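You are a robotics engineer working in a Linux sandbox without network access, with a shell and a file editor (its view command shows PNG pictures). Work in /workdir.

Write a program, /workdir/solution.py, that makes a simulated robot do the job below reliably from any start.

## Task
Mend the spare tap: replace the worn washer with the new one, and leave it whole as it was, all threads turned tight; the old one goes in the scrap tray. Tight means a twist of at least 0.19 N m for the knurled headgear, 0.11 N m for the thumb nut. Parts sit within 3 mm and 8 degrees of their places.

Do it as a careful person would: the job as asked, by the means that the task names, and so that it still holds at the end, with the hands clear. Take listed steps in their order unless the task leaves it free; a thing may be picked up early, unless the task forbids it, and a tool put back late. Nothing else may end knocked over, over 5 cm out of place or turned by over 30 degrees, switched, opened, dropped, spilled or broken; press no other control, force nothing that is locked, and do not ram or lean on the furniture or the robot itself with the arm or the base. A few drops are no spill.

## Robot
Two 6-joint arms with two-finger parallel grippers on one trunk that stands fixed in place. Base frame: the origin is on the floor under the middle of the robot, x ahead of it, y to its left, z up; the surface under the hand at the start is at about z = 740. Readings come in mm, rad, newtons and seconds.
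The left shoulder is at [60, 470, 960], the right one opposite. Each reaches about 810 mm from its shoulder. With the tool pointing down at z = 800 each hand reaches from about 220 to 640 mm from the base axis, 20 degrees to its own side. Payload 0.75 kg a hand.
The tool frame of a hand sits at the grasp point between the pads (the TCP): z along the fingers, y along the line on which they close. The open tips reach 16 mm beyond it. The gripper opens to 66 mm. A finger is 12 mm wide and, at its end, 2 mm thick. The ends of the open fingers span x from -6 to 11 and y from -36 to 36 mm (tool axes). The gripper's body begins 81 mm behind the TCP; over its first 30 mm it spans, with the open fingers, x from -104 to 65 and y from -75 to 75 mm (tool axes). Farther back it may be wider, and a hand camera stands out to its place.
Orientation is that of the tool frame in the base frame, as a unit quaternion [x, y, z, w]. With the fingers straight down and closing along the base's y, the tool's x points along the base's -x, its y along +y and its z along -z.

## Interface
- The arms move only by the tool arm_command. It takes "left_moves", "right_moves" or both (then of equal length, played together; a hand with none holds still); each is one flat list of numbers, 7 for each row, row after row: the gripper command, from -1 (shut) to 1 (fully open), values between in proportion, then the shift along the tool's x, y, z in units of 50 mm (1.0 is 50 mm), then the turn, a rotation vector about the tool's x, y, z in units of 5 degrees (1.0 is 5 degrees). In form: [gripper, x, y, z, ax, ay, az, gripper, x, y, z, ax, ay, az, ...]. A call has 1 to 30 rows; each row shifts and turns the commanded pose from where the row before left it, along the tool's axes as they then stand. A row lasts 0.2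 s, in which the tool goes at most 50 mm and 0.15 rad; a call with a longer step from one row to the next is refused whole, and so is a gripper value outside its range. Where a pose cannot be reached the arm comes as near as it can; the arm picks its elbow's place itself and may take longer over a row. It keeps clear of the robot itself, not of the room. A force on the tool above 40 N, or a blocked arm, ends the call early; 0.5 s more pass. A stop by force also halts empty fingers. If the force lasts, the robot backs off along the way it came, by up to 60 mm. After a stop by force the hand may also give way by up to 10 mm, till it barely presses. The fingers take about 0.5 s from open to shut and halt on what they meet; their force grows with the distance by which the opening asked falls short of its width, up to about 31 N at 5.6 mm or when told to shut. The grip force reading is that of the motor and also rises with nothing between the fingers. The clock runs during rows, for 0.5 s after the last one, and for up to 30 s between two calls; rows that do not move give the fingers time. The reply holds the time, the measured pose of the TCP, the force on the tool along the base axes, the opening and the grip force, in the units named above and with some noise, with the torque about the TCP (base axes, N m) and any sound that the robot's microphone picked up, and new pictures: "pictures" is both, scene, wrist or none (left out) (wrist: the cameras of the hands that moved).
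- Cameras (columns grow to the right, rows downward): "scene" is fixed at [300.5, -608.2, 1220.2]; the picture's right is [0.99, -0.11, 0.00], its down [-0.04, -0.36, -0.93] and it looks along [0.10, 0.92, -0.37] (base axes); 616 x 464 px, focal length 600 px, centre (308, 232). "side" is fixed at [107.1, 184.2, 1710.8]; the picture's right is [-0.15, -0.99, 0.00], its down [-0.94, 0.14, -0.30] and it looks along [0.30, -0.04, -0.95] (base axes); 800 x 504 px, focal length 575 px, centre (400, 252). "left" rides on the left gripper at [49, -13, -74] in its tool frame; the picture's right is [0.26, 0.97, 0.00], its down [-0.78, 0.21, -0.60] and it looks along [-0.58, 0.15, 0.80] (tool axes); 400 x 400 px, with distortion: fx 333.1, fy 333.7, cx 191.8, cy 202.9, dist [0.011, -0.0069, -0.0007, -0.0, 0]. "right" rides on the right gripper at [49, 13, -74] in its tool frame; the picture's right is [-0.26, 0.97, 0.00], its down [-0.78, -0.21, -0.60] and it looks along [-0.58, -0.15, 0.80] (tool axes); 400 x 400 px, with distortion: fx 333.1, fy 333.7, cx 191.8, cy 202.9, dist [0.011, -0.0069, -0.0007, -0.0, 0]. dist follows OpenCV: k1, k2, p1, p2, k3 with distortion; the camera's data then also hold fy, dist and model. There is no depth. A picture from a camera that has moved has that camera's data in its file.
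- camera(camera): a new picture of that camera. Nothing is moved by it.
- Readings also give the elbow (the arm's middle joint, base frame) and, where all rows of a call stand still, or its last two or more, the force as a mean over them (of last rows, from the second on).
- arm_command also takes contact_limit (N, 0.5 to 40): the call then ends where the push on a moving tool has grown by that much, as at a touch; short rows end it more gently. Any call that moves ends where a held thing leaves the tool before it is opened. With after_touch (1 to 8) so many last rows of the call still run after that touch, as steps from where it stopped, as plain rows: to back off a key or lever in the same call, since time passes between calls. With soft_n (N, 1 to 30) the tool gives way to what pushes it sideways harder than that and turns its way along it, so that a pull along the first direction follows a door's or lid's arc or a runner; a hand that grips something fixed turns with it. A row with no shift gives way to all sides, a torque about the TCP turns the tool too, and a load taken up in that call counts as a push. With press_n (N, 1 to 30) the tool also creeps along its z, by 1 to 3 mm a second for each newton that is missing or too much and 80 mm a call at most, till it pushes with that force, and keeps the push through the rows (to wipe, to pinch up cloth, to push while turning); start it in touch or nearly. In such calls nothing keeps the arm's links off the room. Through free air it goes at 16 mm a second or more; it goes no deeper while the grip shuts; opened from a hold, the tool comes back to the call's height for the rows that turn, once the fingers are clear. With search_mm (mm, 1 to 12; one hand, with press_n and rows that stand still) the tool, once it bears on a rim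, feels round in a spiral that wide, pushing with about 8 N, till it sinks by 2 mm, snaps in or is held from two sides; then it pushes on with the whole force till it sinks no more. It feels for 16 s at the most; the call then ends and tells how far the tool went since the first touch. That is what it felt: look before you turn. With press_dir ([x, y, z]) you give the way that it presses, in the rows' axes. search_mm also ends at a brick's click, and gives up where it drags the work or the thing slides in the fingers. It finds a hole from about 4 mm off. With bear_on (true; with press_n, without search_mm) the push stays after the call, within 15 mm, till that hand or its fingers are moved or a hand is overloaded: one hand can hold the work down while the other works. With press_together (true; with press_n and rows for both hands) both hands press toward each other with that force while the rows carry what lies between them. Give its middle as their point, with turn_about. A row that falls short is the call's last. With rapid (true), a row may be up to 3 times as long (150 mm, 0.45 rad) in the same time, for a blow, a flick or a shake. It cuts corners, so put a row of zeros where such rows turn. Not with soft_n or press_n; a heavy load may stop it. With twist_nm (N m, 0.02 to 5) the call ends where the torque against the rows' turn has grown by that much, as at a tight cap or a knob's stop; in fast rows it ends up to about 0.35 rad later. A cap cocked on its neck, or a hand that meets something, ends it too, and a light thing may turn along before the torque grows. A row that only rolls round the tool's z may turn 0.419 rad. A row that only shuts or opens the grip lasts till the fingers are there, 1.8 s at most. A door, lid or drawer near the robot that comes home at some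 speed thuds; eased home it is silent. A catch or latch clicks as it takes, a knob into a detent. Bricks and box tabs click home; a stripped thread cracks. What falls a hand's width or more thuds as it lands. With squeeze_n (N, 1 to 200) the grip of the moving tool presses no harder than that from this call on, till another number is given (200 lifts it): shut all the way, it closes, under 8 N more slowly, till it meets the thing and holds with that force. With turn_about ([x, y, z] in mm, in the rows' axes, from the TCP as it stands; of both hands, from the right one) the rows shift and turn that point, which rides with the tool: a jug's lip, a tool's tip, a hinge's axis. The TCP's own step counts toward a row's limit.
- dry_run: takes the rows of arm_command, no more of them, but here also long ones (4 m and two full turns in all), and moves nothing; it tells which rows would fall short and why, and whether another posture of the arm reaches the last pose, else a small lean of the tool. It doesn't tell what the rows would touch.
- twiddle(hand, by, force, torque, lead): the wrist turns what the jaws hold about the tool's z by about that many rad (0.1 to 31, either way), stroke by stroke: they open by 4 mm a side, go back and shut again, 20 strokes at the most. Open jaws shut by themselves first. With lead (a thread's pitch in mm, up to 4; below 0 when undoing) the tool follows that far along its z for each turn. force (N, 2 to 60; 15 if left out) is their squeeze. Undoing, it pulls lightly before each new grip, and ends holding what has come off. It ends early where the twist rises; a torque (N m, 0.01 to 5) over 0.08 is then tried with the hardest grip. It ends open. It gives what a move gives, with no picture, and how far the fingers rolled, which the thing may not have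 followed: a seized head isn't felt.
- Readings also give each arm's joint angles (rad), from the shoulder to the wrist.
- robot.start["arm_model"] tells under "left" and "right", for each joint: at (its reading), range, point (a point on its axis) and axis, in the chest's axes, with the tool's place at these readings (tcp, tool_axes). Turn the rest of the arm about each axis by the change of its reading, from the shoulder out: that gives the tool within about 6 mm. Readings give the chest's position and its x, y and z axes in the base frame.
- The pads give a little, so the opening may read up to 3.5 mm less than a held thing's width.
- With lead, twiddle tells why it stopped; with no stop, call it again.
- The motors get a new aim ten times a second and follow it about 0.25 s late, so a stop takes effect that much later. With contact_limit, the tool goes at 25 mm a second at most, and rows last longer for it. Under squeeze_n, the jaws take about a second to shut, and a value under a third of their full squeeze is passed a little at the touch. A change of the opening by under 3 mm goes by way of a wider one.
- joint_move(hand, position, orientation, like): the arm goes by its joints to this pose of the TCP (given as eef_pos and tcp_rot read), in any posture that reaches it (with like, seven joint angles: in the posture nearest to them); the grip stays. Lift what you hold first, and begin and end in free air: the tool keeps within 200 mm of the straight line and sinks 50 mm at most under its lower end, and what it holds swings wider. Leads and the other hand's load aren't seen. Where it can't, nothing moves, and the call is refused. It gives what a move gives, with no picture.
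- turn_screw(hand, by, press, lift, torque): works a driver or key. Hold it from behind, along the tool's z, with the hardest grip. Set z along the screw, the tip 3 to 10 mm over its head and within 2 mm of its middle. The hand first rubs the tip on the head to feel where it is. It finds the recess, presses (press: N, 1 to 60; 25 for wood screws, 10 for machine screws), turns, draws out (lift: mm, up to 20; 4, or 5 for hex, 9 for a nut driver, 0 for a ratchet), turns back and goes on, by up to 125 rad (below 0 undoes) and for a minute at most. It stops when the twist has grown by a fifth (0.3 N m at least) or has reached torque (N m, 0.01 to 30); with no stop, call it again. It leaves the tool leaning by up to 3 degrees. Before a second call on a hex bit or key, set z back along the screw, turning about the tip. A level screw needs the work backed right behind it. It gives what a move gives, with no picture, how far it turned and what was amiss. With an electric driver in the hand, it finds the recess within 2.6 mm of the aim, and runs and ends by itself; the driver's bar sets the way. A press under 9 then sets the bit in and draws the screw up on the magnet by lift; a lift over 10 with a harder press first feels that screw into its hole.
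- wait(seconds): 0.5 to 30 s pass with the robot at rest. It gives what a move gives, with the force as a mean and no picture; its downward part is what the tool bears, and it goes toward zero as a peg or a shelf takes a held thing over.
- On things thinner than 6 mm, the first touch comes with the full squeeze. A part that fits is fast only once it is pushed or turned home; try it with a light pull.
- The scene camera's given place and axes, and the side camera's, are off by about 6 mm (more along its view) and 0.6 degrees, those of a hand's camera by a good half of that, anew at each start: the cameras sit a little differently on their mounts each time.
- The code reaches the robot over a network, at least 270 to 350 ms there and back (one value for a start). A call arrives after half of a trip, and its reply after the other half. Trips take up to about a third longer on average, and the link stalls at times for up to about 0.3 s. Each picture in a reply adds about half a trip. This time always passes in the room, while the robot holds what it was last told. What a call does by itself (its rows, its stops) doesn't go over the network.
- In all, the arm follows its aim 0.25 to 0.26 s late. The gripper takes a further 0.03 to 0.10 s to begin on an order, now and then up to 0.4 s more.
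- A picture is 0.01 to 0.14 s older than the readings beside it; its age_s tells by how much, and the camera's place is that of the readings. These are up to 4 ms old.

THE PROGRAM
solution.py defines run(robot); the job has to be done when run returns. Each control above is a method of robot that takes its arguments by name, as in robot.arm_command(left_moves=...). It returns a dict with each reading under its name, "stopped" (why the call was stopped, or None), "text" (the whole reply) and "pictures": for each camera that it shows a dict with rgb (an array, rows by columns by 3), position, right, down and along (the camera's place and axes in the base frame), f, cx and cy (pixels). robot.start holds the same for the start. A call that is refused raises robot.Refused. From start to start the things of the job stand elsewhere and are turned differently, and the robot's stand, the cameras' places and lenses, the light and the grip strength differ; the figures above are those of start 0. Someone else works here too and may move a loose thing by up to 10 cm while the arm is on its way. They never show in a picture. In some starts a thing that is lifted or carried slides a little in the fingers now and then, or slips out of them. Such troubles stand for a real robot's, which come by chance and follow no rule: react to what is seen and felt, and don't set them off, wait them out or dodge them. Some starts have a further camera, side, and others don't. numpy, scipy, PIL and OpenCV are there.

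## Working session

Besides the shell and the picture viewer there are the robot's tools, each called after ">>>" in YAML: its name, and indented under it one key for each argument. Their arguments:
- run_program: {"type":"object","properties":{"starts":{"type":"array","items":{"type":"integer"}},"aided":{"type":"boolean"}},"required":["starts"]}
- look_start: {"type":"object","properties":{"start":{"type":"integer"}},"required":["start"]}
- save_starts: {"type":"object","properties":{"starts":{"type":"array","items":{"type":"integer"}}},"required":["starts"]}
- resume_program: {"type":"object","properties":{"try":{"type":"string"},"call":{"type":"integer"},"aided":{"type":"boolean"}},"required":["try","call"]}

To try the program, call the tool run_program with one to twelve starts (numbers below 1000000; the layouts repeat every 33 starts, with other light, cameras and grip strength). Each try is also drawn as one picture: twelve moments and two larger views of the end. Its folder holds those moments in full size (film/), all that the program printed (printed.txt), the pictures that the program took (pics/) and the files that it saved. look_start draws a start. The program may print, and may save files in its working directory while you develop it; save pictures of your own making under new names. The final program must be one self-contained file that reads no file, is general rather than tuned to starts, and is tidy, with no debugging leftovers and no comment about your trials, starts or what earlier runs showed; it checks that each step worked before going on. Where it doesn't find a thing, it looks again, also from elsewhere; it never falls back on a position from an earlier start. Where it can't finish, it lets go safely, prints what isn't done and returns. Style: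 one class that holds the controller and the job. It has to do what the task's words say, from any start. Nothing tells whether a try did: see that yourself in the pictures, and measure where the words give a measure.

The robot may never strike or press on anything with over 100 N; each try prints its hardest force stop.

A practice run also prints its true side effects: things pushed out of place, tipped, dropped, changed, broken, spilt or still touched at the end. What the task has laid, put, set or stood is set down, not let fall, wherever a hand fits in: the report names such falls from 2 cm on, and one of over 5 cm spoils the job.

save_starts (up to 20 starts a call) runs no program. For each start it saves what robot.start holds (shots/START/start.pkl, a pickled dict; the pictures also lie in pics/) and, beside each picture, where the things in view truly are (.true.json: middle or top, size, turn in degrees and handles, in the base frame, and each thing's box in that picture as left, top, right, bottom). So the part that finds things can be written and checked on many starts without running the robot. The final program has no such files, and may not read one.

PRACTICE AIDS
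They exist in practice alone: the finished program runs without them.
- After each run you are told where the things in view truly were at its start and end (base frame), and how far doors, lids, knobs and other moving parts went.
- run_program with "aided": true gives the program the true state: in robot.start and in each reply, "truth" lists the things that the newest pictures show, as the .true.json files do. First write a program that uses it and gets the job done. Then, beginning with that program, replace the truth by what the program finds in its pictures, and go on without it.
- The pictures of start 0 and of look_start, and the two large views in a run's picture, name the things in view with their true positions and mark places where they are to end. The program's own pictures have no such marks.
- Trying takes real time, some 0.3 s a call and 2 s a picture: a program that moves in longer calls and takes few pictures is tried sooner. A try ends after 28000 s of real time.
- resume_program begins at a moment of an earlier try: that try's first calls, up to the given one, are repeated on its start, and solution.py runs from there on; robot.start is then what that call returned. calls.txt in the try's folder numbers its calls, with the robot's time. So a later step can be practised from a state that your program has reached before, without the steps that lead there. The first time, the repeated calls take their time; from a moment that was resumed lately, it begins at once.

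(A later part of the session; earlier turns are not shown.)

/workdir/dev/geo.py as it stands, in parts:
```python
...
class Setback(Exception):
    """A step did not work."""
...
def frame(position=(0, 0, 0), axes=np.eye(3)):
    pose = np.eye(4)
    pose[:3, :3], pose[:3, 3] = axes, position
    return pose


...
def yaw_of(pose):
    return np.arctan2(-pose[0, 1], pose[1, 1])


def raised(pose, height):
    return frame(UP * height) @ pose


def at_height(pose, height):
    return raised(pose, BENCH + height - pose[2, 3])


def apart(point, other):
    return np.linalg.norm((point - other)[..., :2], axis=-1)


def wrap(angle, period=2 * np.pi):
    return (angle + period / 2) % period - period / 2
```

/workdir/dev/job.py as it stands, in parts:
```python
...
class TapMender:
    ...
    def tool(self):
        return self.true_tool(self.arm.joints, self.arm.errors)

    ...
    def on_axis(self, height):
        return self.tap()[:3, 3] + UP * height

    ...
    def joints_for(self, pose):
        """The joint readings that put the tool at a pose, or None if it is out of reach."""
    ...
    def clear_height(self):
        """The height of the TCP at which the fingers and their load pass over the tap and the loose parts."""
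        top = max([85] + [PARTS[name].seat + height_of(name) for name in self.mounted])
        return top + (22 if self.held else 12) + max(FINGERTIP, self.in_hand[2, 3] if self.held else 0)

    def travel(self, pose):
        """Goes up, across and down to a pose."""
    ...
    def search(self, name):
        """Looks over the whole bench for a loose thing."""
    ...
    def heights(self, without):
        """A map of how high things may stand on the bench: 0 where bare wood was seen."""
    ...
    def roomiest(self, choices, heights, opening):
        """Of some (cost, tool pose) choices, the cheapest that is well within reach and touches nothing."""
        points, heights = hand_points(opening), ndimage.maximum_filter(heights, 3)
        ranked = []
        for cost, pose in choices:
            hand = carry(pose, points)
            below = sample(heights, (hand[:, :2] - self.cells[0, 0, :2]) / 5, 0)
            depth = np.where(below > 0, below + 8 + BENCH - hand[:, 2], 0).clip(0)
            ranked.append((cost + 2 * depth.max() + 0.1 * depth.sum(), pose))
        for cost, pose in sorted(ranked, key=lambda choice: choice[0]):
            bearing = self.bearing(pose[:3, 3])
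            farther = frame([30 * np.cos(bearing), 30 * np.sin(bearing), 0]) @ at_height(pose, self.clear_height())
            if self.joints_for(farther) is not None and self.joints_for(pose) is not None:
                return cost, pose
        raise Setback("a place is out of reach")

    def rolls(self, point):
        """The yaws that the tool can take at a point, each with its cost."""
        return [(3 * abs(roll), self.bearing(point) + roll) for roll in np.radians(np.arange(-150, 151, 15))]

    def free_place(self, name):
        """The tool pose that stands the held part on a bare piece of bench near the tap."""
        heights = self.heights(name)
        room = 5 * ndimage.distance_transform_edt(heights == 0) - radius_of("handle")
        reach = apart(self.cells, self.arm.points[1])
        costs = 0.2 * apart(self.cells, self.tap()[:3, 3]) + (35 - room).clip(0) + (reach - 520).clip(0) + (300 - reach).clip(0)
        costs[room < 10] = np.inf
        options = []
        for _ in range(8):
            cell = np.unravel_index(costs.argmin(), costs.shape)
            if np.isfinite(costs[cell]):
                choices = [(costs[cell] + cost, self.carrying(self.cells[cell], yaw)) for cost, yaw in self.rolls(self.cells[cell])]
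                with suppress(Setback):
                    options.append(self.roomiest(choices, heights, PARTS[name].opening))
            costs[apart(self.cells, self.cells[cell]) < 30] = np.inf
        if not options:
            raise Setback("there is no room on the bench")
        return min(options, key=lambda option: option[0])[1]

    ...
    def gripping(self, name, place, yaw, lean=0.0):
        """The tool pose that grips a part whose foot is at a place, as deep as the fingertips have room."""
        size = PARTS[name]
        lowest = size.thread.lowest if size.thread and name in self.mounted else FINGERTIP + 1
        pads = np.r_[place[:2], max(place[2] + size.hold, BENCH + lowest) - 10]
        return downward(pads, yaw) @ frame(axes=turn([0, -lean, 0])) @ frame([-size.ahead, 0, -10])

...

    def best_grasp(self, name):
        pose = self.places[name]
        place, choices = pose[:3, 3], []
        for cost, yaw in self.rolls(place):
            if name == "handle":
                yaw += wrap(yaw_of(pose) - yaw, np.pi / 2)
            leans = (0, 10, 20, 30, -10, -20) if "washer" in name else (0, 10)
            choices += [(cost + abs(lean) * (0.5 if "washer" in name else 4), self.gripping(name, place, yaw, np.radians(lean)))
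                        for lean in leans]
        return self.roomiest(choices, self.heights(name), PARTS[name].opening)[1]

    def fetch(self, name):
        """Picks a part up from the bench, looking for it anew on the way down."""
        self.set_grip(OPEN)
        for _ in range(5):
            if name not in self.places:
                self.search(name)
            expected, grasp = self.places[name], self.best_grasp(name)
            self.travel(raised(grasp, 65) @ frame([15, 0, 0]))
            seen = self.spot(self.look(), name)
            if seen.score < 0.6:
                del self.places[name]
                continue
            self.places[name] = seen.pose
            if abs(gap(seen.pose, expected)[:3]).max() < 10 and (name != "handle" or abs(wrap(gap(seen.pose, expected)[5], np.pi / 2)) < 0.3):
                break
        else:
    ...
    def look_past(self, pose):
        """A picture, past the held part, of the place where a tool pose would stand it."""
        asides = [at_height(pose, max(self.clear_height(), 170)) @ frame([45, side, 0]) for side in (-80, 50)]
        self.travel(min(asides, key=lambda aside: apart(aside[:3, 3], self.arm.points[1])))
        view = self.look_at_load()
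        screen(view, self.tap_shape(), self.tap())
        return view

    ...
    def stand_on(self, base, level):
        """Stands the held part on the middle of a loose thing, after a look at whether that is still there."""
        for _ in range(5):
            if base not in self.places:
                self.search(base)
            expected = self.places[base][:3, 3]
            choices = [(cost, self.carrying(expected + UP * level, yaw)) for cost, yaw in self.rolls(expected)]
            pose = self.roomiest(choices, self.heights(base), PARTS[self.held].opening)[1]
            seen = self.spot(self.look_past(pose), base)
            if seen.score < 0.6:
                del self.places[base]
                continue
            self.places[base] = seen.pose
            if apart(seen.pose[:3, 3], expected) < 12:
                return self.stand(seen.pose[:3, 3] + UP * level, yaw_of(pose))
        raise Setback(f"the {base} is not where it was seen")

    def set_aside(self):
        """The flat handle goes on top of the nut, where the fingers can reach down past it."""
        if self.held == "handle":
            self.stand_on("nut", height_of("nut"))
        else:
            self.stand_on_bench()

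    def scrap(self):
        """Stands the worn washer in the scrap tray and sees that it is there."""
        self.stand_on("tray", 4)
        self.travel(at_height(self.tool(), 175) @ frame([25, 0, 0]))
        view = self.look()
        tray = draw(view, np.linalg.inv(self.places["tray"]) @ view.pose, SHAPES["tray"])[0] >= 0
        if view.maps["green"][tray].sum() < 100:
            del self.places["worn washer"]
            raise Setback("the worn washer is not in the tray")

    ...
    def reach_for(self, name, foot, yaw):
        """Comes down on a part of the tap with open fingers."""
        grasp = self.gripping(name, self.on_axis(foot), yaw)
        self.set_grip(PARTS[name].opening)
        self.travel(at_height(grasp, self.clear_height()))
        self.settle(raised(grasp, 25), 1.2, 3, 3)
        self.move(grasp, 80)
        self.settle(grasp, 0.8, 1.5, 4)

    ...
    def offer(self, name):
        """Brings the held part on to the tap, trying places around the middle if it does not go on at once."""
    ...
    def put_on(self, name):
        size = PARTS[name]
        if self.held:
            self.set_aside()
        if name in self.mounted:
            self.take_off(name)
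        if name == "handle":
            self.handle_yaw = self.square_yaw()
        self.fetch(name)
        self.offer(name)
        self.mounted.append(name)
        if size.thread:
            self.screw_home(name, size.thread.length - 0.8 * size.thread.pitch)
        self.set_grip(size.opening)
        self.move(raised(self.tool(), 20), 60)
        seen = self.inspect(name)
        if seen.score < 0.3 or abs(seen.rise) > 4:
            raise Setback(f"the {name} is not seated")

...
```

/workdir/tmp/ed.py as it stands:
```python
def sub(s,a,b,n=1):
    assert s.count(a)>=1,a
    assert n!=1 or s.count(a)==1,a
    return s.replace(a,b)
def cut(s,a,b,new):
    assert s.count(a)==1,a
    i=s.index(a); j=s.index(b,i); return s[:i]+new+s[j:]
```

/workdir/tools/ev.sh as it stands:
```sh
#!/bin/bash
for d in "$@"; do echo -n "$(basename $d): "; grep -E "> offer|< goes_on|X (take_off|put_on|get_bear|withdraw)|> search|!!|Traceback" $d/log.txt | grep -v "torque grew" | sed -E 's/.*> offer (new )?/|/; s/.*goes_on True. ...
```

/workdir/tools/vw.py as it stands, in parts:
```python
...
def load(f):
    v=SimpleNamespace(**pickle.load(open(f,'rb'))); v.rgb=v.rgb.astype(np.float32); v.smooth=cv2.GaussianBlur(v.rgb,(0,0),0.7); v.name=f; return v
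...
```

>>> run_program:
  starts: [13,19,20,21,22,23,24,25,26,27]
  aided: true

```text
start 13: the program ran to its end; ended at 1110 s after 515 calls; force stops 0; side effects: none; picture: runs/038_start13/film.png
truly, at the start (base frame, mm): new washer middle [325.0, 65.0, 759.0], turned -42.0 degrees; bell cover middle [436.0, 100.0, 838.0], turned -90.0 degrees; cross handle middle [436.0, 100.0, 870.0], turned -90.0 degrees; thumb nut middle [436.0, 100.0, 885.0], turned -90.0 degrees; scrap top [491.0, 265.0, 744.0], turned -88.0 degrees; red tin middle [391.0, -235.0, 763.0], turned 0.0 degrees; yellow tin middle [571.0, -235.0, 763.0], turned 0.0 degrees; rice rack middle [431.0, -375.0, 755.0], turned -90.0 degrees; scrap tray middle [491.0, 265.0, 753.0], turned -88.0 degrees
truly, at the end (base frame, mm): new washer middle [437.0, 100.0, 817.0], turned -30.0 degrees; bell cover middle [437.0, 99.0, 838.0], turned -84.0 degrees; cross handle middle [436.0, 100.0, 870.0], turned -15.0 degrees; thumb nut middle [436.0, 100.0, 885.0], turned 68.0 degrees; worn washer middle [492.0, 262.0, 763.0], turned -71.0 degrees; scrap top [492.0, 265.0, 744.0], turned -88.0 degrees; scrap tray middle [492.0, 265.0, 753.0], turned -88.0 degrees; long spoon middle [334.0, -451.0, 757.0], turned -90.0 degrees; spoon rest middle [334.0, -448.0, 748.0], turned -90.0 degrees; rice rack middle [431.0, -375.0, 755.0], turned -90.0 degrees; red tin middle [391.0, -235.0, 763.0], turned 0.0 degrees; divider middle [441.0, -541.0, 755.0], turned -30.0 degrees
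The tap is mended.
calls 515 looks 55 clock 1109.9

start 19: the program ran to its end; ended at 1079 s after 494 calls; force stops 0; side effects: none; picture: runs/038_start19/film.png
truly, at the start (base frame, mm): new washer middle [299.0, 225.0, 759.0], turned -176.0 degrees; bell cover middle [336.0, 100.0, 838.0], turned -90.0 degrees; cross handle middle [336.0, 100.0, 870.0], turned -90.0 degrees; thumb nut middle [336.0, 100.0, 885.0], turned -90.0 degrees; scrap top [391.0, 265.0, 744.0], turned -88.0 degrees; scrap tray middle [391.0, 265.0, 753.0], turned -88.0 degrees; red tin middle [291.0, -235.0, 763.0], turned 0.0 degrees; yellow tin middle [471.0, -235.0, 763.0], turned 0.0 degrees; tap leaflet middle [665.0, 59.0, 873.0], turned -92.0 degrees
truly, at the end (base frame, mm): new washer middle [337.0, 100.0, 817.0], turned 176.0 degrees; bell cover middle [337.0, 99.0, 838.0], turned -88.0 degrees; cross handle middle [336.0, 100.0, 870.0], turned -93.0 degrees; thumb nut middle [336.0, 100.0, 885.0], turned 59.0 degrees; worn washer middle [391.0, 265.0, 763.0], turned -66.0 degrees; scrap top [391.0, 265.0, 744.0], turned -88.0 degrees; scrap tray middle [391.0, 265.0, 753.0], turned -88.0 degrees; long spoon middle [234.0, -451.0, 757.0], turned -90.0 degrees; spoon rest middle [234.0, -448.0, 748.0], turned -90.0 degrees; rice rack middle [331.0, -375.0, 755.0], turned -90.0 degrees; divider middle [341.0, -541.0, 755.0], turned -30.0 degrees; red tin middle [291.0, -235.0, 763.0], turned 0.0 degrees; tiffin frame middle [446.0, -450.0, 820.0], turned -90.0 degrees; yellow tin middle [471.0, -235.0, 763.0], turned 0.0 degrees
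The tap is mended.
calls 494 looks 55 clock 1078.4

start 20: the program ran to its end; ended at 1135 s after 514 calls; force stops 0; side effects: none; picture: runs/038_start20/film.png
truly, at the start (base frame, mm): new washer middle [358.0, -4.0, 759.0], turned -90.0 degrees; bell cover middle [336.0, 100.0, 838.0], turned -90.0 degrees; cross handle middle [336.0, 100.0, 870.0], turned -90.0 degrees; knurled headgear middle [336.0, 100.0, 848.0], turned -90.0 degrees; thumb nut middle [336.0, 100.0, 885.0], turned -90.0 degrees; scrap top [391.0, 265.0, 744.0], turned -88.0 degrees; red tin middle [291.0, -235.0, 763.0], turned 0.0 degrees; tap leaflet middle [603.0, 65.0, 873.0], turned -99.0 degrees; yellow tin middle [471.0, -235.0, 763.0], turned 0.0 degrees; scrap tray middle [391.0, 265.0, 753.0], turned -88.0 degrees
truly, at the end (base frame, mm): new washer middle [336.0, 100.0, 817.0], turned -69.0 degrees; bell cover middle [337.0, 99.0, 838.0], turned -75.0 degrees; cross handle middle [336.0, 100.0, 870.0], turned 89.0 degrees; thumb nut middle [336.0, 100.0, 885.0], turned -135.0 degrees; worn washer middle [390.0, 265.0, 763.0], turned -68.0 degrees; scrap top [391.0, 265.0, 744.0], turned -88.0 degrees; scrap tray middle [391.0, 265.0, 753.0], turned -88.0 degrees; long spoon middle [234.0, -451.0, 757.0], turned -90.0 degrees; spoon rest middle [234.0, -448.0, 748.0], turned -90.0 degrees; rice rack middle [331.0, -375.0, 755.0], turned -90.0 degrees; divider middle [341.0, -541.0, 755.0], turned -30.0 degrees; red tin middle [291.0, -235.0, 763.0], turned 0.0 degrees; tiffin frame middle [446.0, -450.0, 820.0], turned -90.0 degrees; tap leaflet middle [603.0, 65.0, 873.0], turned -99.0 degrees; yellow tin middle [471.0, -235.0, 763.0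], turned 0.0 degrees
The tap is mended.
calls 514 looks 55 clock 1135.0

start 21: the program ran to its end; ended at 1076 s after 499 calls; force stops 0; side effects: none; picture: runs/038_start21/film.png
truly, at the start (base frame, mm): new washer middle [409.0, -33.0, 759.0], turned 21.0 degrees; bell cover middle [386.0, 100.0, 838.0], turned -90.0 degrees; cross handle middle [386.0, 100.0, 870.0], turned -90.0 degrees; knurled headgear middle [386.0, 100.0, 848.0], turned -90.0 degrees; thumb nut middle [386.0, 100.0, 885.0], turned -90.0 degrees; scrap top [441.0, 265.0, 744.0], turned -88.0 degrees; red tin middle [341.0, -235.0, 763.0], turned 0.0 degrees; scrap tray middle [441.0, 265.0, 753.0], turned -88.0 degrees; tap leaflet middle [662.0, 83.0, 873.0], turned -86.0 degrees; yellow tin middle [521.0, -235.0, 763.0], turned 0.0 degrees
truly, at the end (base frame, mm): new washer middle [386.0, 99.0, 817.0], turned 29.0 degrees; bell cover middle [387.0, 100.0, 838.0], turned -90.0 degrees; cross handle middle [386.0, 100.0, 870.0], turned -92.0 degrees; thumb nut middle [386.0, 100.0, 885.0], turned 67.0 degrees; worn washer middle [441.0, 263.0, 763.0], turned -69.0 degrees; scrap top [443.0, 264.0, 744.0], turned -88.0 degrees; scrap tray middle [443.0, 264.0, 753.0], turned -88.0 degrees; long spoon middle [284.0, -451.0, 757.0], turned -90.0 degrees; spoon rest middle [284.0, -448.0, 748.0], turned -90.0 degrees; rice rack middle [381.0, -375.0, 755.0], turned -90.0 degrees; red tin middle [341.0, -235.0, 763.0], turned 0.0 degrees; divider middle [391.0, -541.0, 755.0], turned -30.0 degrees; tiffin frame middle [496.0, -450.0, 820.0], turned -90.0 degrees
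The tap is mended.
calls 499 looks 55 clock 1076.3

start 22: the program ran to its end; ended at 1099 s after 494 calls; force stops 0; side effects: none; picture: runs/038_start22/film.png
truly, at the start (base frame, mm): new washer middle [324.0, -92.0, 759.0], turned 77.0 degrees; bell cover middle [386.0, 150.0, 838.0], turned -90.0 degrees; cross handle middle [386.0, 150.0, 870.0], turned -90.0 degrees; thumb nut middle [386.0, 150.0, 885.0], turned -90.0 degrees; scrap top [441.0, 315.0, 744.0], turned -88.0 degrees; red tin middle [341.0, -185.0, 763.0], turned 0.0 degrees; scrap tray middle [441.0, 315.0, 753.0], turned -88.0 degrees; yellow tin middle [521.0, -185.0, 763.0], turned 0.0 degrees
truly, at the end (base frame, mm): new washer middle [386.0, 151.0, 817.0], turned 112.0 degrees; bell cover middle [387.0, 150.0, 838.0], turned -90.0 degrees; cross handle middle [386.0, 150.0, 870.0], turned -3.0 degrees; thumb nut middle [386.0, 150.0, 885.0], turned 68.0 degrees; worn washer middle [444.0, 312.0, 763.0], turned -67.0 degrees; scrap top [441.0, 315.0, 744.0], turned -88.0 degrees; scrap tray middle [441.0, 315.0, 753.0], turned -88.0 degrees; long spoon middle [284.0, -401.0, 757.0], turned -90.0 degrees; spoon rest middle [284.0, -398.0, 748.0], turned -90.0 degrees; divider middle [391.0, -491.0, 755.0], turned -30.0 degrees; rice rack middle [381.0, -325.0, 755.0], turned -90.0 degrees; tiffin frame middle [496.0, -400.0, 820.0], turned -90.0 degrees; red tin middle [341.0, -185.0, 763.0], turned 0.0 degrees; tap leaflet middle [676.0, 137.0, 873.0], turned -93.0 degrees
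The tap is mended.
calls 494 looks 55 clock 1098.6

start 23: the program ran to its end; ended at 1102 s after 505 calls; force stops 0; side effects: none; picture: runs/038_start23/film.png
truly, at the start (base frame, mm): new washer middle [329.0, 55.0, 759.0], turned 132.0 degrees; bell cover middle [336.0, 150.0, 838.0], turned -90.0 degrees; cross handle middle [336.0, 150.0, 870.0], turned -90.0 degrees; thumb nut middle [336.0, 150.0, 885.0], turned -90.0 degrees; scrap top [391.0, 315.0, 744.0], turned -88.0 degrees; tiffin frame middle [446.0, -400.0, 820.0], turned -90.0 degrees; divider middle [341.0, -491.0, 755.0], turned -30.0 degrees; sauce cup middle [511.0, -525.0, 754.0], turned -90.0 degrees; long spoon middle [234.0, -401.0, 757.0], turned -90.0 degrees; rice rack middle [331.0, -325.0, 755.0], turned -90.0 degrees; spoon rest middle [234.0, -398.0, 748.0], turned -90.0 degrees; tiffin leaflet middle [685.0, -400.0, 873.0], turned -90.0 degrees; scrap tray middle [391.0, 315.0, 753.0], turned -88.0 degrees; yellow tin middle [471.0, -185.0, 763.0], turned 0.0 degrees; red tin middle [291.0, -185.0, 763.0], turned 0.0 degrees
truly, at the end (base frame, mm): new washer middle [337.0, 149.0, 817.0], turned 124.0 degrees; bell cover middle [336.0, 149.0, 838.0], turned -90.0 degrees; cross handle middle [336.0, 150.0, 870.0], turned -88.0 degrees; thumb nut middle [336.0, 150.0, 885.0], turned 53.0 degrees; worn washer middle [393.0, 316.0, 763.0], turned -51.0 degrees; scrap top [393.0, 314.0, 744.0], turned -88.0 degrees; scrap tray middle [393.0, 314.0, 753.0], turned -88.0 degrees; long spoon middle [234.0, -401.0, 757.0], turned -90.0 degrees; spoon rest middle [234.0, -398.0, 748.0], turned -90.0 degrees; divider middle [341.0, -491.0, 755.0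], turned -30.0 degrees; rice rack middle [331.0, -325.0, 755.0], turned -90.0 degrees; tap leaflet middle [599.0, 142.0, 873.0], turned -84.0 degrees; tiffin frame middle [446.0, -400.0, 820.0], turned -90.0 degrees; red tin middle [291.0, -185.0, 763.0], turned 0.0 degrees
The tap is mended.
calls 505 looks 55 clock 1101.8

start 24: the program ran to its end; ended at 1089 s after 502 calls; force stops 0; side effects: none; picture: runs/038_start24/film.png
truly, at the start (base frame, mm): new washer middle [348.0, -13.0, 759.0], turned 124.0 degrees; bell cover middle [336.0, 100.0, 838.0], turned -90.0 degrees; cross handle middle [336.0, 100.0, 870.0], turned -90.0 degrees; thumb nut middle [336.0, 100.0, 885.0], turned -90.0 degrees; scrap top [391.0, 265.0, 744.0], turned -88.0 degrees; red tin middle [291.0, -235.0, 763.0], turned 0.0 degrees; yellow tin middle [471.0, -235.0, 763.0], turned 0.0 degrees; tap leaflet middle [631.0, 124.0, 873.0], turned -93.0 degrees; scrap tray middle [391.0, 265.0, 753.0], turned -88.0 degrees; rice rack middle [331.0, -375.0, 755.0], turned -90.0 degrees
truly, at the end (base frame, mm): new washer middle [336.0, 99.0, 817.0], turned 130.0 degrees; bell cover middle [337.0, 99.0, 838.0], turned -89.0 degrees; cross handle middle [336.0, 100.0, 870.0], turned -94.0 degrees; thumb nut middle [336.0, 100.0, 885.0], turned -29.0 degrees; worn washer middle [382.0, 264.0, 763.0], turned -69.0 degrees; scrap top [391.0, 265.0, 744.0], turned -88.0 degrees; scrap tray middle [391.0, 265.0, 753.0], turned -88.0 degrees; long spoon middle [234.0, -451.0, 757.0], turned -90.0 degrees; spoon rest middle [234.0, -448.0, 748.0], turned -90.0 degrees; rice rack middle [331.0, -375.0, 755.0], turned -90.0 degrees; divider middle [341.0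, -541.0, 755.0], turned -30.0 degrees; red tin middle [291.0, -235.0, 763.0], turned 0.0 degrees; tiffin frame middle [446.0, -450.0, 820.0], turned -90.0 degrees; tap leaflet middle [631.0, 124.0, 873.0], turned -93.0 degrees; yellow tin middle [471.0, -235.0, 763.0], turned 0.0 degrees
The tap is mended.
calls 502 looks 55 clock 1088.6

start 25: the program ran to its end; ended at 1097 s after 500 calls; force stops 0; side effects: none; picture: runs/038_start25/film.png
truly, at the start (base frame, mm): new washer middle [446.0, -31.0, 759.0], turned 81.0 degrees; bell cover middle [336.0, 100.0, 838.0], turned -90.0 degrees; cross handle middle [336.0, 100.0, 870.0], turned -90.0 degrees; thumb nut middle [336.0, 100.0, 885.0], turned -90.0 degrees; scrap top [391.0, 265.0, 744.0], turned -88.0 degrees; scrap tray middle [391.0, 265.0, 753.0], turned -88.0 degrees; red tin middle [291.0, -235.0, 763.0], turned 0.0 degrees; yellow tin middle [471.0, -235.0, 763.0], turned 0.0 degrees; tap leaflet middle [623.0, 76.0, 873.0], turned -92.0 degrees
truly, at the end (base frame, mm): new washer middle [336.0, 99.0, 817.0], turned 79.0 degrees; bell cover middle [336.0, 99.0, 838.0], turned -60.0 degrees; cross handle middle [336.0, 100.0, 870.0], turned -18.0 degrees; thumb nut middle [336.0, 100.0, 885.0], turned 164.0 degrees; worn washer middle [391.0, 265.0, 763.0], turned -68.0 degrees; scrap top [391.0, 265.0, 744.0], turned -88.0 degrees; scrap tray middle [391.0, 265.0, 753.0], turned -88.0 degrees; rice rack middle [331.0, -375.0, 755.0], turned -90.0 degrees; divider middle [341.0, -541.0, 755.0], turned -30.0 degrees; red tin middle [291.0, -235.0, 763.0], turned 0.0 degrees; tiffin frame middle [446.0, -450.0, 820.0], turned -90.0 degrees; tap leaflet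 middle [623.0, 76.0, 873.0], turned -92.0 degrees; yellow tin middle [471.0, -235.0, 763.0], turned 0.0 degrees
The tap is mended.
calls 500 looks 55 clock 1096.4

start 26: the program ran to its end; ended at 1084 s after 508 calls; force stops 0; side effects: none; picture: runs/038_start26/film.png
truly, at the start (base frame, mm): new washer middle [243.0, 37.0, 759.0], turned 97.0 degrees; bell cover middle [336.0, 200.0, 838.0], turned -90.0 degrees; cross handle middle [336.0, 200.0, 870.0], turned -90.0 degrees; thumb nut middle [336.0, 200.0, 885.0], turned -90.0 degrees; scrap top [391.0, 365.0, 744.0], turned -88.0 degrees; red tin middle [291.0, -135.0, 763.0], turned 0.0 degrees; yellow tin middle [471.0, -135.0, 763.0], turned 0.0 degrees; scrap tray middle [391.0, 365.0, 753.0], turned -88.0 degrees; rice rack middle [331.0, -275.0, 755.0], turned -90.0 degrees; tap leaflet middle [625.0, 199.0, 873.0], turned -77.0 degrees
truly, at the end (base frame, mm): new washer middle [337.0, 200.0, 817.0], turned 60.0 degrees; bell cover middle [337.0, 199.0, 838.0], turned -90.0 degrees; cross handle middle [336.0, 200.0, 870.0], turned -90.0 degrees; thumb nut middle [336.0, 200.0, 885.0], turned 68.0 degrees; worn washer middle [390.0, 366.0, 763.0], turned -63.0 degrees; scrap top [393.0, 365.0, 744.0], turned -88.0 degrees; scrap tray middle [393.0, 365.0, 753.0], turned -88.0 degrees; long spoon middle [234.0, -351.0, 757.0], turned -90.0 degrees; divider middle [341.0, -441.0, 755.0], turned -30.0 degrees; spoon rest middle [234.0, -348.0, 748.0], turned -90.0 degrees; tap leaflet middle [625.0, 199.0, 873.0], turned -77.0 degrees; rice rack middle [331.0, -275.0, 755.0], turned -90.0 degrees; tiffin frame middle [446.0, -350.0, 820.0], turned -90.0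 degrees; red tin middle [291.0, -135.0, 763.0], turned 0.0 degrees; sauce cup middle [511.0, -475.0, 754.0], turned -90.0 degrees
The tap is mended.
calls 508 looks 55 clock 1084.3

start 27: the program ran to its end; ended at 531 s after 235 calls; force stops 0; side effects: none; picture: runs/038_start27/film.png
truly, at the start (base frame, mm): new washer middle [370.0, 232.0, 759.0], turned 18.0 degrees; bell cover middle [336.0, 100.0, 838.0], turned -90.0 degrees; cross handle middle [336.0, 100.0, 870.0], turned -90.0 degrees; thumb nut middle [336.0, 100.0, 885.0], turned -90.0 degrees; scrap top [306.0, -60.0, 744.0], turned 146.0 degrees; scrap tray middle [306.0, -60.0, 753.0], turned 146.0 degrees; red tin middle [291.0, -235.0, 763.0], turned 0.0 degrees; yellow tin middle [471.0, -235.0, 763.0], turned 0.0 degrees; tap leaflet middle [636.0, 104.0, 873.0], turned -102.0 degrees
truly, at the end (base frame, mm): new washer middle [370.0, 232.0, 759.0], turned 18.0 degrees; bell cover middle [447.0, 210.0, 760.0], turned -85.0 degrees; cross handle middle [292.0, 236.0, 762.0], turned -14.0 degrees; knurled headgear middle [407.0, 300.0, 778.0], turned -171.0 degrees; thumb nut middle [293.0, 235.0, 748.0], turned -31.0 degrees; worn washer middle [250.0, 163.0, 759.0], turned -64.0 degrees; scrap top [306.0, -60.0, 744.0], turned 146.0 degrees; long spoon middle [234.0, -451.0, 757.0], turned -90.0 degrees; spoon rest middle [234.0, -448.0, 748.0], turned -90.0 degrees; rice rack middle [331.0, -375.0, 755.0], turned -90.0 degrees; divider middle [341.0, -541.0, 755.0], turned -30.0 degrees; red tin middle [291.0, -235.0, 763.0], turned 0.0 degrees; tiffin frame middle [446.0, -450.0, 820.0], turned -90.0 degrees; tap leaflet middle [636.0, 104.0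, 873.0], turned -102.0 degrees; yellow tin middle [471.0, -235.0, 763.0], turned 0.0 degrees
Setback: a place is out of reach.
Setback: a place is out of reach.
Setback: a place is out of reach.
Setback: a place is out of reach.
Setback: a place is out of reach.
Setback: a place is out of reach.
Stopped because a step keeps failing. Not done: taking off the worn washer, fitting the new washer, fitting the headgear, fitting the bell, fitting the handle, fitting the nut.
calls 235 looks 32 clock 531.0
```

```bash
cd /workdir; tools/ev.sh runs/038*; grep -h "< look_at_load" runs/038*/log.txt | grep -oE "\[ *[-0-9.]+ +[-0-9.]+ +[-0-9.]+ *\]$" | awk '{print $NF}' | tr -d ']' | sort -n | uniq -c | awk '{printf "%s ",$2}'; echo; cat > tmp/t.py <<'E'
import sys,pickle; sys.path.insert(0,'/workdir/dev')
from job import *
st=pickle.load(open('shots/0/start.pkl','rb'))
m=TapMender(SimpleNamespace(start=st))
for lean in (0,10,20,30,40,50,60):
    out=[]
    for h in (None,160,196):
        best=0
        for r in range(400,820,5):
            p=m.arm.points[1]*[1,1,0]+[r*np.cos(-1),r*np.sin(-1),740]
            g=m.gripping('new washer',p,-1,np.radians(lean))
            if h: g=at_height(g,h)
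            if m.joints_for(g) is not None: best=r
        out.append(best)
    print(lean,out)
E
python tmp/t.py
```

```text
038_start13: |washer T |headgear T |bell T |handle T |nut T calls 515 looks 55 clock 1109.9
038_start19: |washer T |headgear T |bell T |handle T |nut T calls 494 looks 55 clock 1078.4
038_start20: |washer T |headgear T |bell T |handle T |nut T calls 514 looks 55 clock 1135.0
038_start21: |washer T |headgear T |bell T |handle T |nut T calls 499 looks 55 clock 1076.3
038_start22: |washer T |headgear T |bell T |handle T |nut T calls 494 looks 55 clock 1098.6
038_start23: |washer T |headgear T |bell T |handle T |nut T calls 505 looks 55 clock 1101.8
038_start24: |washer T |headgear T |bell T |handle T |nut T calls 502 looks 55 clock 1088.6
038_start25: |washer T |headgear T |bell T |handle T |nut T calls 500 looks 55 clock 1096.4
038_start26: |washer T |headgear T |bell T |handle T |nut T calls 508 looks 55 clock 1084.3
038_start27: X@209(a place is out of reach) X@211(a place is out of reach) X@213(a place is out of reach) X@215(a place is out of reach) X@217(a place is out of reach) X@219(a place is out of reach) calls 235 looks 32 clock 531.0
 1.08 1.62 1.76 1.83 2.44 2.46 2.57 2.62 2.75 3.41 3.71 3.75 3.78 3.82 4.18 4.38 15.18 15.71 16.18 16.21 16.39 16.69 16.73 16.85 16.89 16.98 17.08 17.25 17.31 17.49 17.54 17.62 17.87 17.97 18.34 19.28 19.32 19.46 19.48 19.64 19.86 19.95 19.98 20.09 20.19 20.21 20.48 20.56 20.77 20.85 20.87 20.95 20.97 21.43 21.45 21.63 21.75 21.79 22.11 22.29 22.57 22.65 22.84 22.97 22.98 23.17 23.23 23.61 36.98 37.13 38.78 39.08 39.42 39.45 40.02 40.11 40.14 40.24 40.41 40.62 40.65 40.68 40.88 41.48 
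0 [595, 585, 575]
10 [630, 620, 610]
20 [665, 660, 650]
30 [695, 695, 685]
40 [720, 730, 720]
50 [735, 755, 755]
60 [745, 780, 780]
```

```bash
cd /workdir; python - <<'E'
import sys; sys.path.insert(0,'tmp')
from ed import *
s=open('dev/job.py').read()
s=cut(s,"        for cost, pose in sorted(ranked","    def rolls",'''        for spare in (30, 5):
            for cost, pose in sorted(ranked, key=lambda choice: choice[0]):
                bearing = self.bearing(pose[:3, 3])
                farther = frame([spare * np.cos(bearing), spare * np.sin(bearing), 0]) @ at_height(pose, self.clear_height())
                if self.joints_for(farther) is not None and self.joints_for(pose) is not None:
                    return cost, pose
        raise Setback("a place is out of reach")

''')
s=sub(s,"(reach - 520).clip(0)","(reach - 470).clip(0)")
s=cut(s,"    def best_grasp(self, name):","    def fetch",'''    def wanted_lean(self, name):
        """Parts are gripped from straight above, but the worn washer with the tool leaning out if the tray is far off."""
        far = apart(self.places["tray"][:3, 3], self.arm.points[1]) if name == "worn washer" else 0
        return np.radians(np.clip((far - 465) / 3.5, 0, 30))

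    def best_grasp(self, name):
        pose = self.places[name]
        place, choices = pose[:3, 3], []
        for cost, yaw in self.rolls(place):
            if name == "handle":
                yaw += wrap(yaw_of(pose) - yaw, np.pi / 2)
            for lean in np.radians(np.arange(-20, 51, 10)):
                extra = abs(lean - self.wanted_lean(name)) * (30 if "washer" in name else 230)
                choices.append((cost + extra, self.gripping(name, place, yaw, lean)))
        return self.roomiest(choices, self.heights(name), PARTS[name].opening)[1]

''')
s=sub(s,"self.travel(raised(grasp, 65) @ frame([15, 0, 0]))","self.travel(grasp @ frame([15, 0, -65]))")
s=sub(s,"asides = [at_height(pose, max(self.clear_height(), 170)) @ frame([45, side, 0]) for side in (-80, 50)]",
        "asides = [at_height(pose @ frame([45, side, -140]), max(self.clear_height(), 170)) for side in (-80, 50)]")
s=sub(s,"self.travel(at_height(self.tool(), 175) @ frame([25, 0, 0]))","self.travel(at_height(self.tool() @ frame([25, 0, -120]), 175))")
s=sub(s,'''            if base not in self.places:
                self.search(base)
            expected = self.places[base][:3, 3]''','''            expected = self.places[base][:3, 3]''')
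s=sub(s,'''                del self.places[base]
''','''                self.search(base)
''')
s=sub(s,"grasp = self.gripping(name, self.on_axis(foot), yaw)\n","grasp = self.gripping(name, self.on_axis(foot), yaw, self.wanted_lean(name))\n")
s=sub(s,'''        self.fetch(name)
        self.offer(name)
''','''        self.fetch(name)
        if -self.in_hand[2, 2] < np.cos(0.6 if "washer" in name else 0.1):
            self.set_aside()
            self.fetch(name)
        self.offer(name)
''')
open('dev/job.py','w').write(s)
E
cd dev; python -c "import dbg2"
```

```text
(no output)
```

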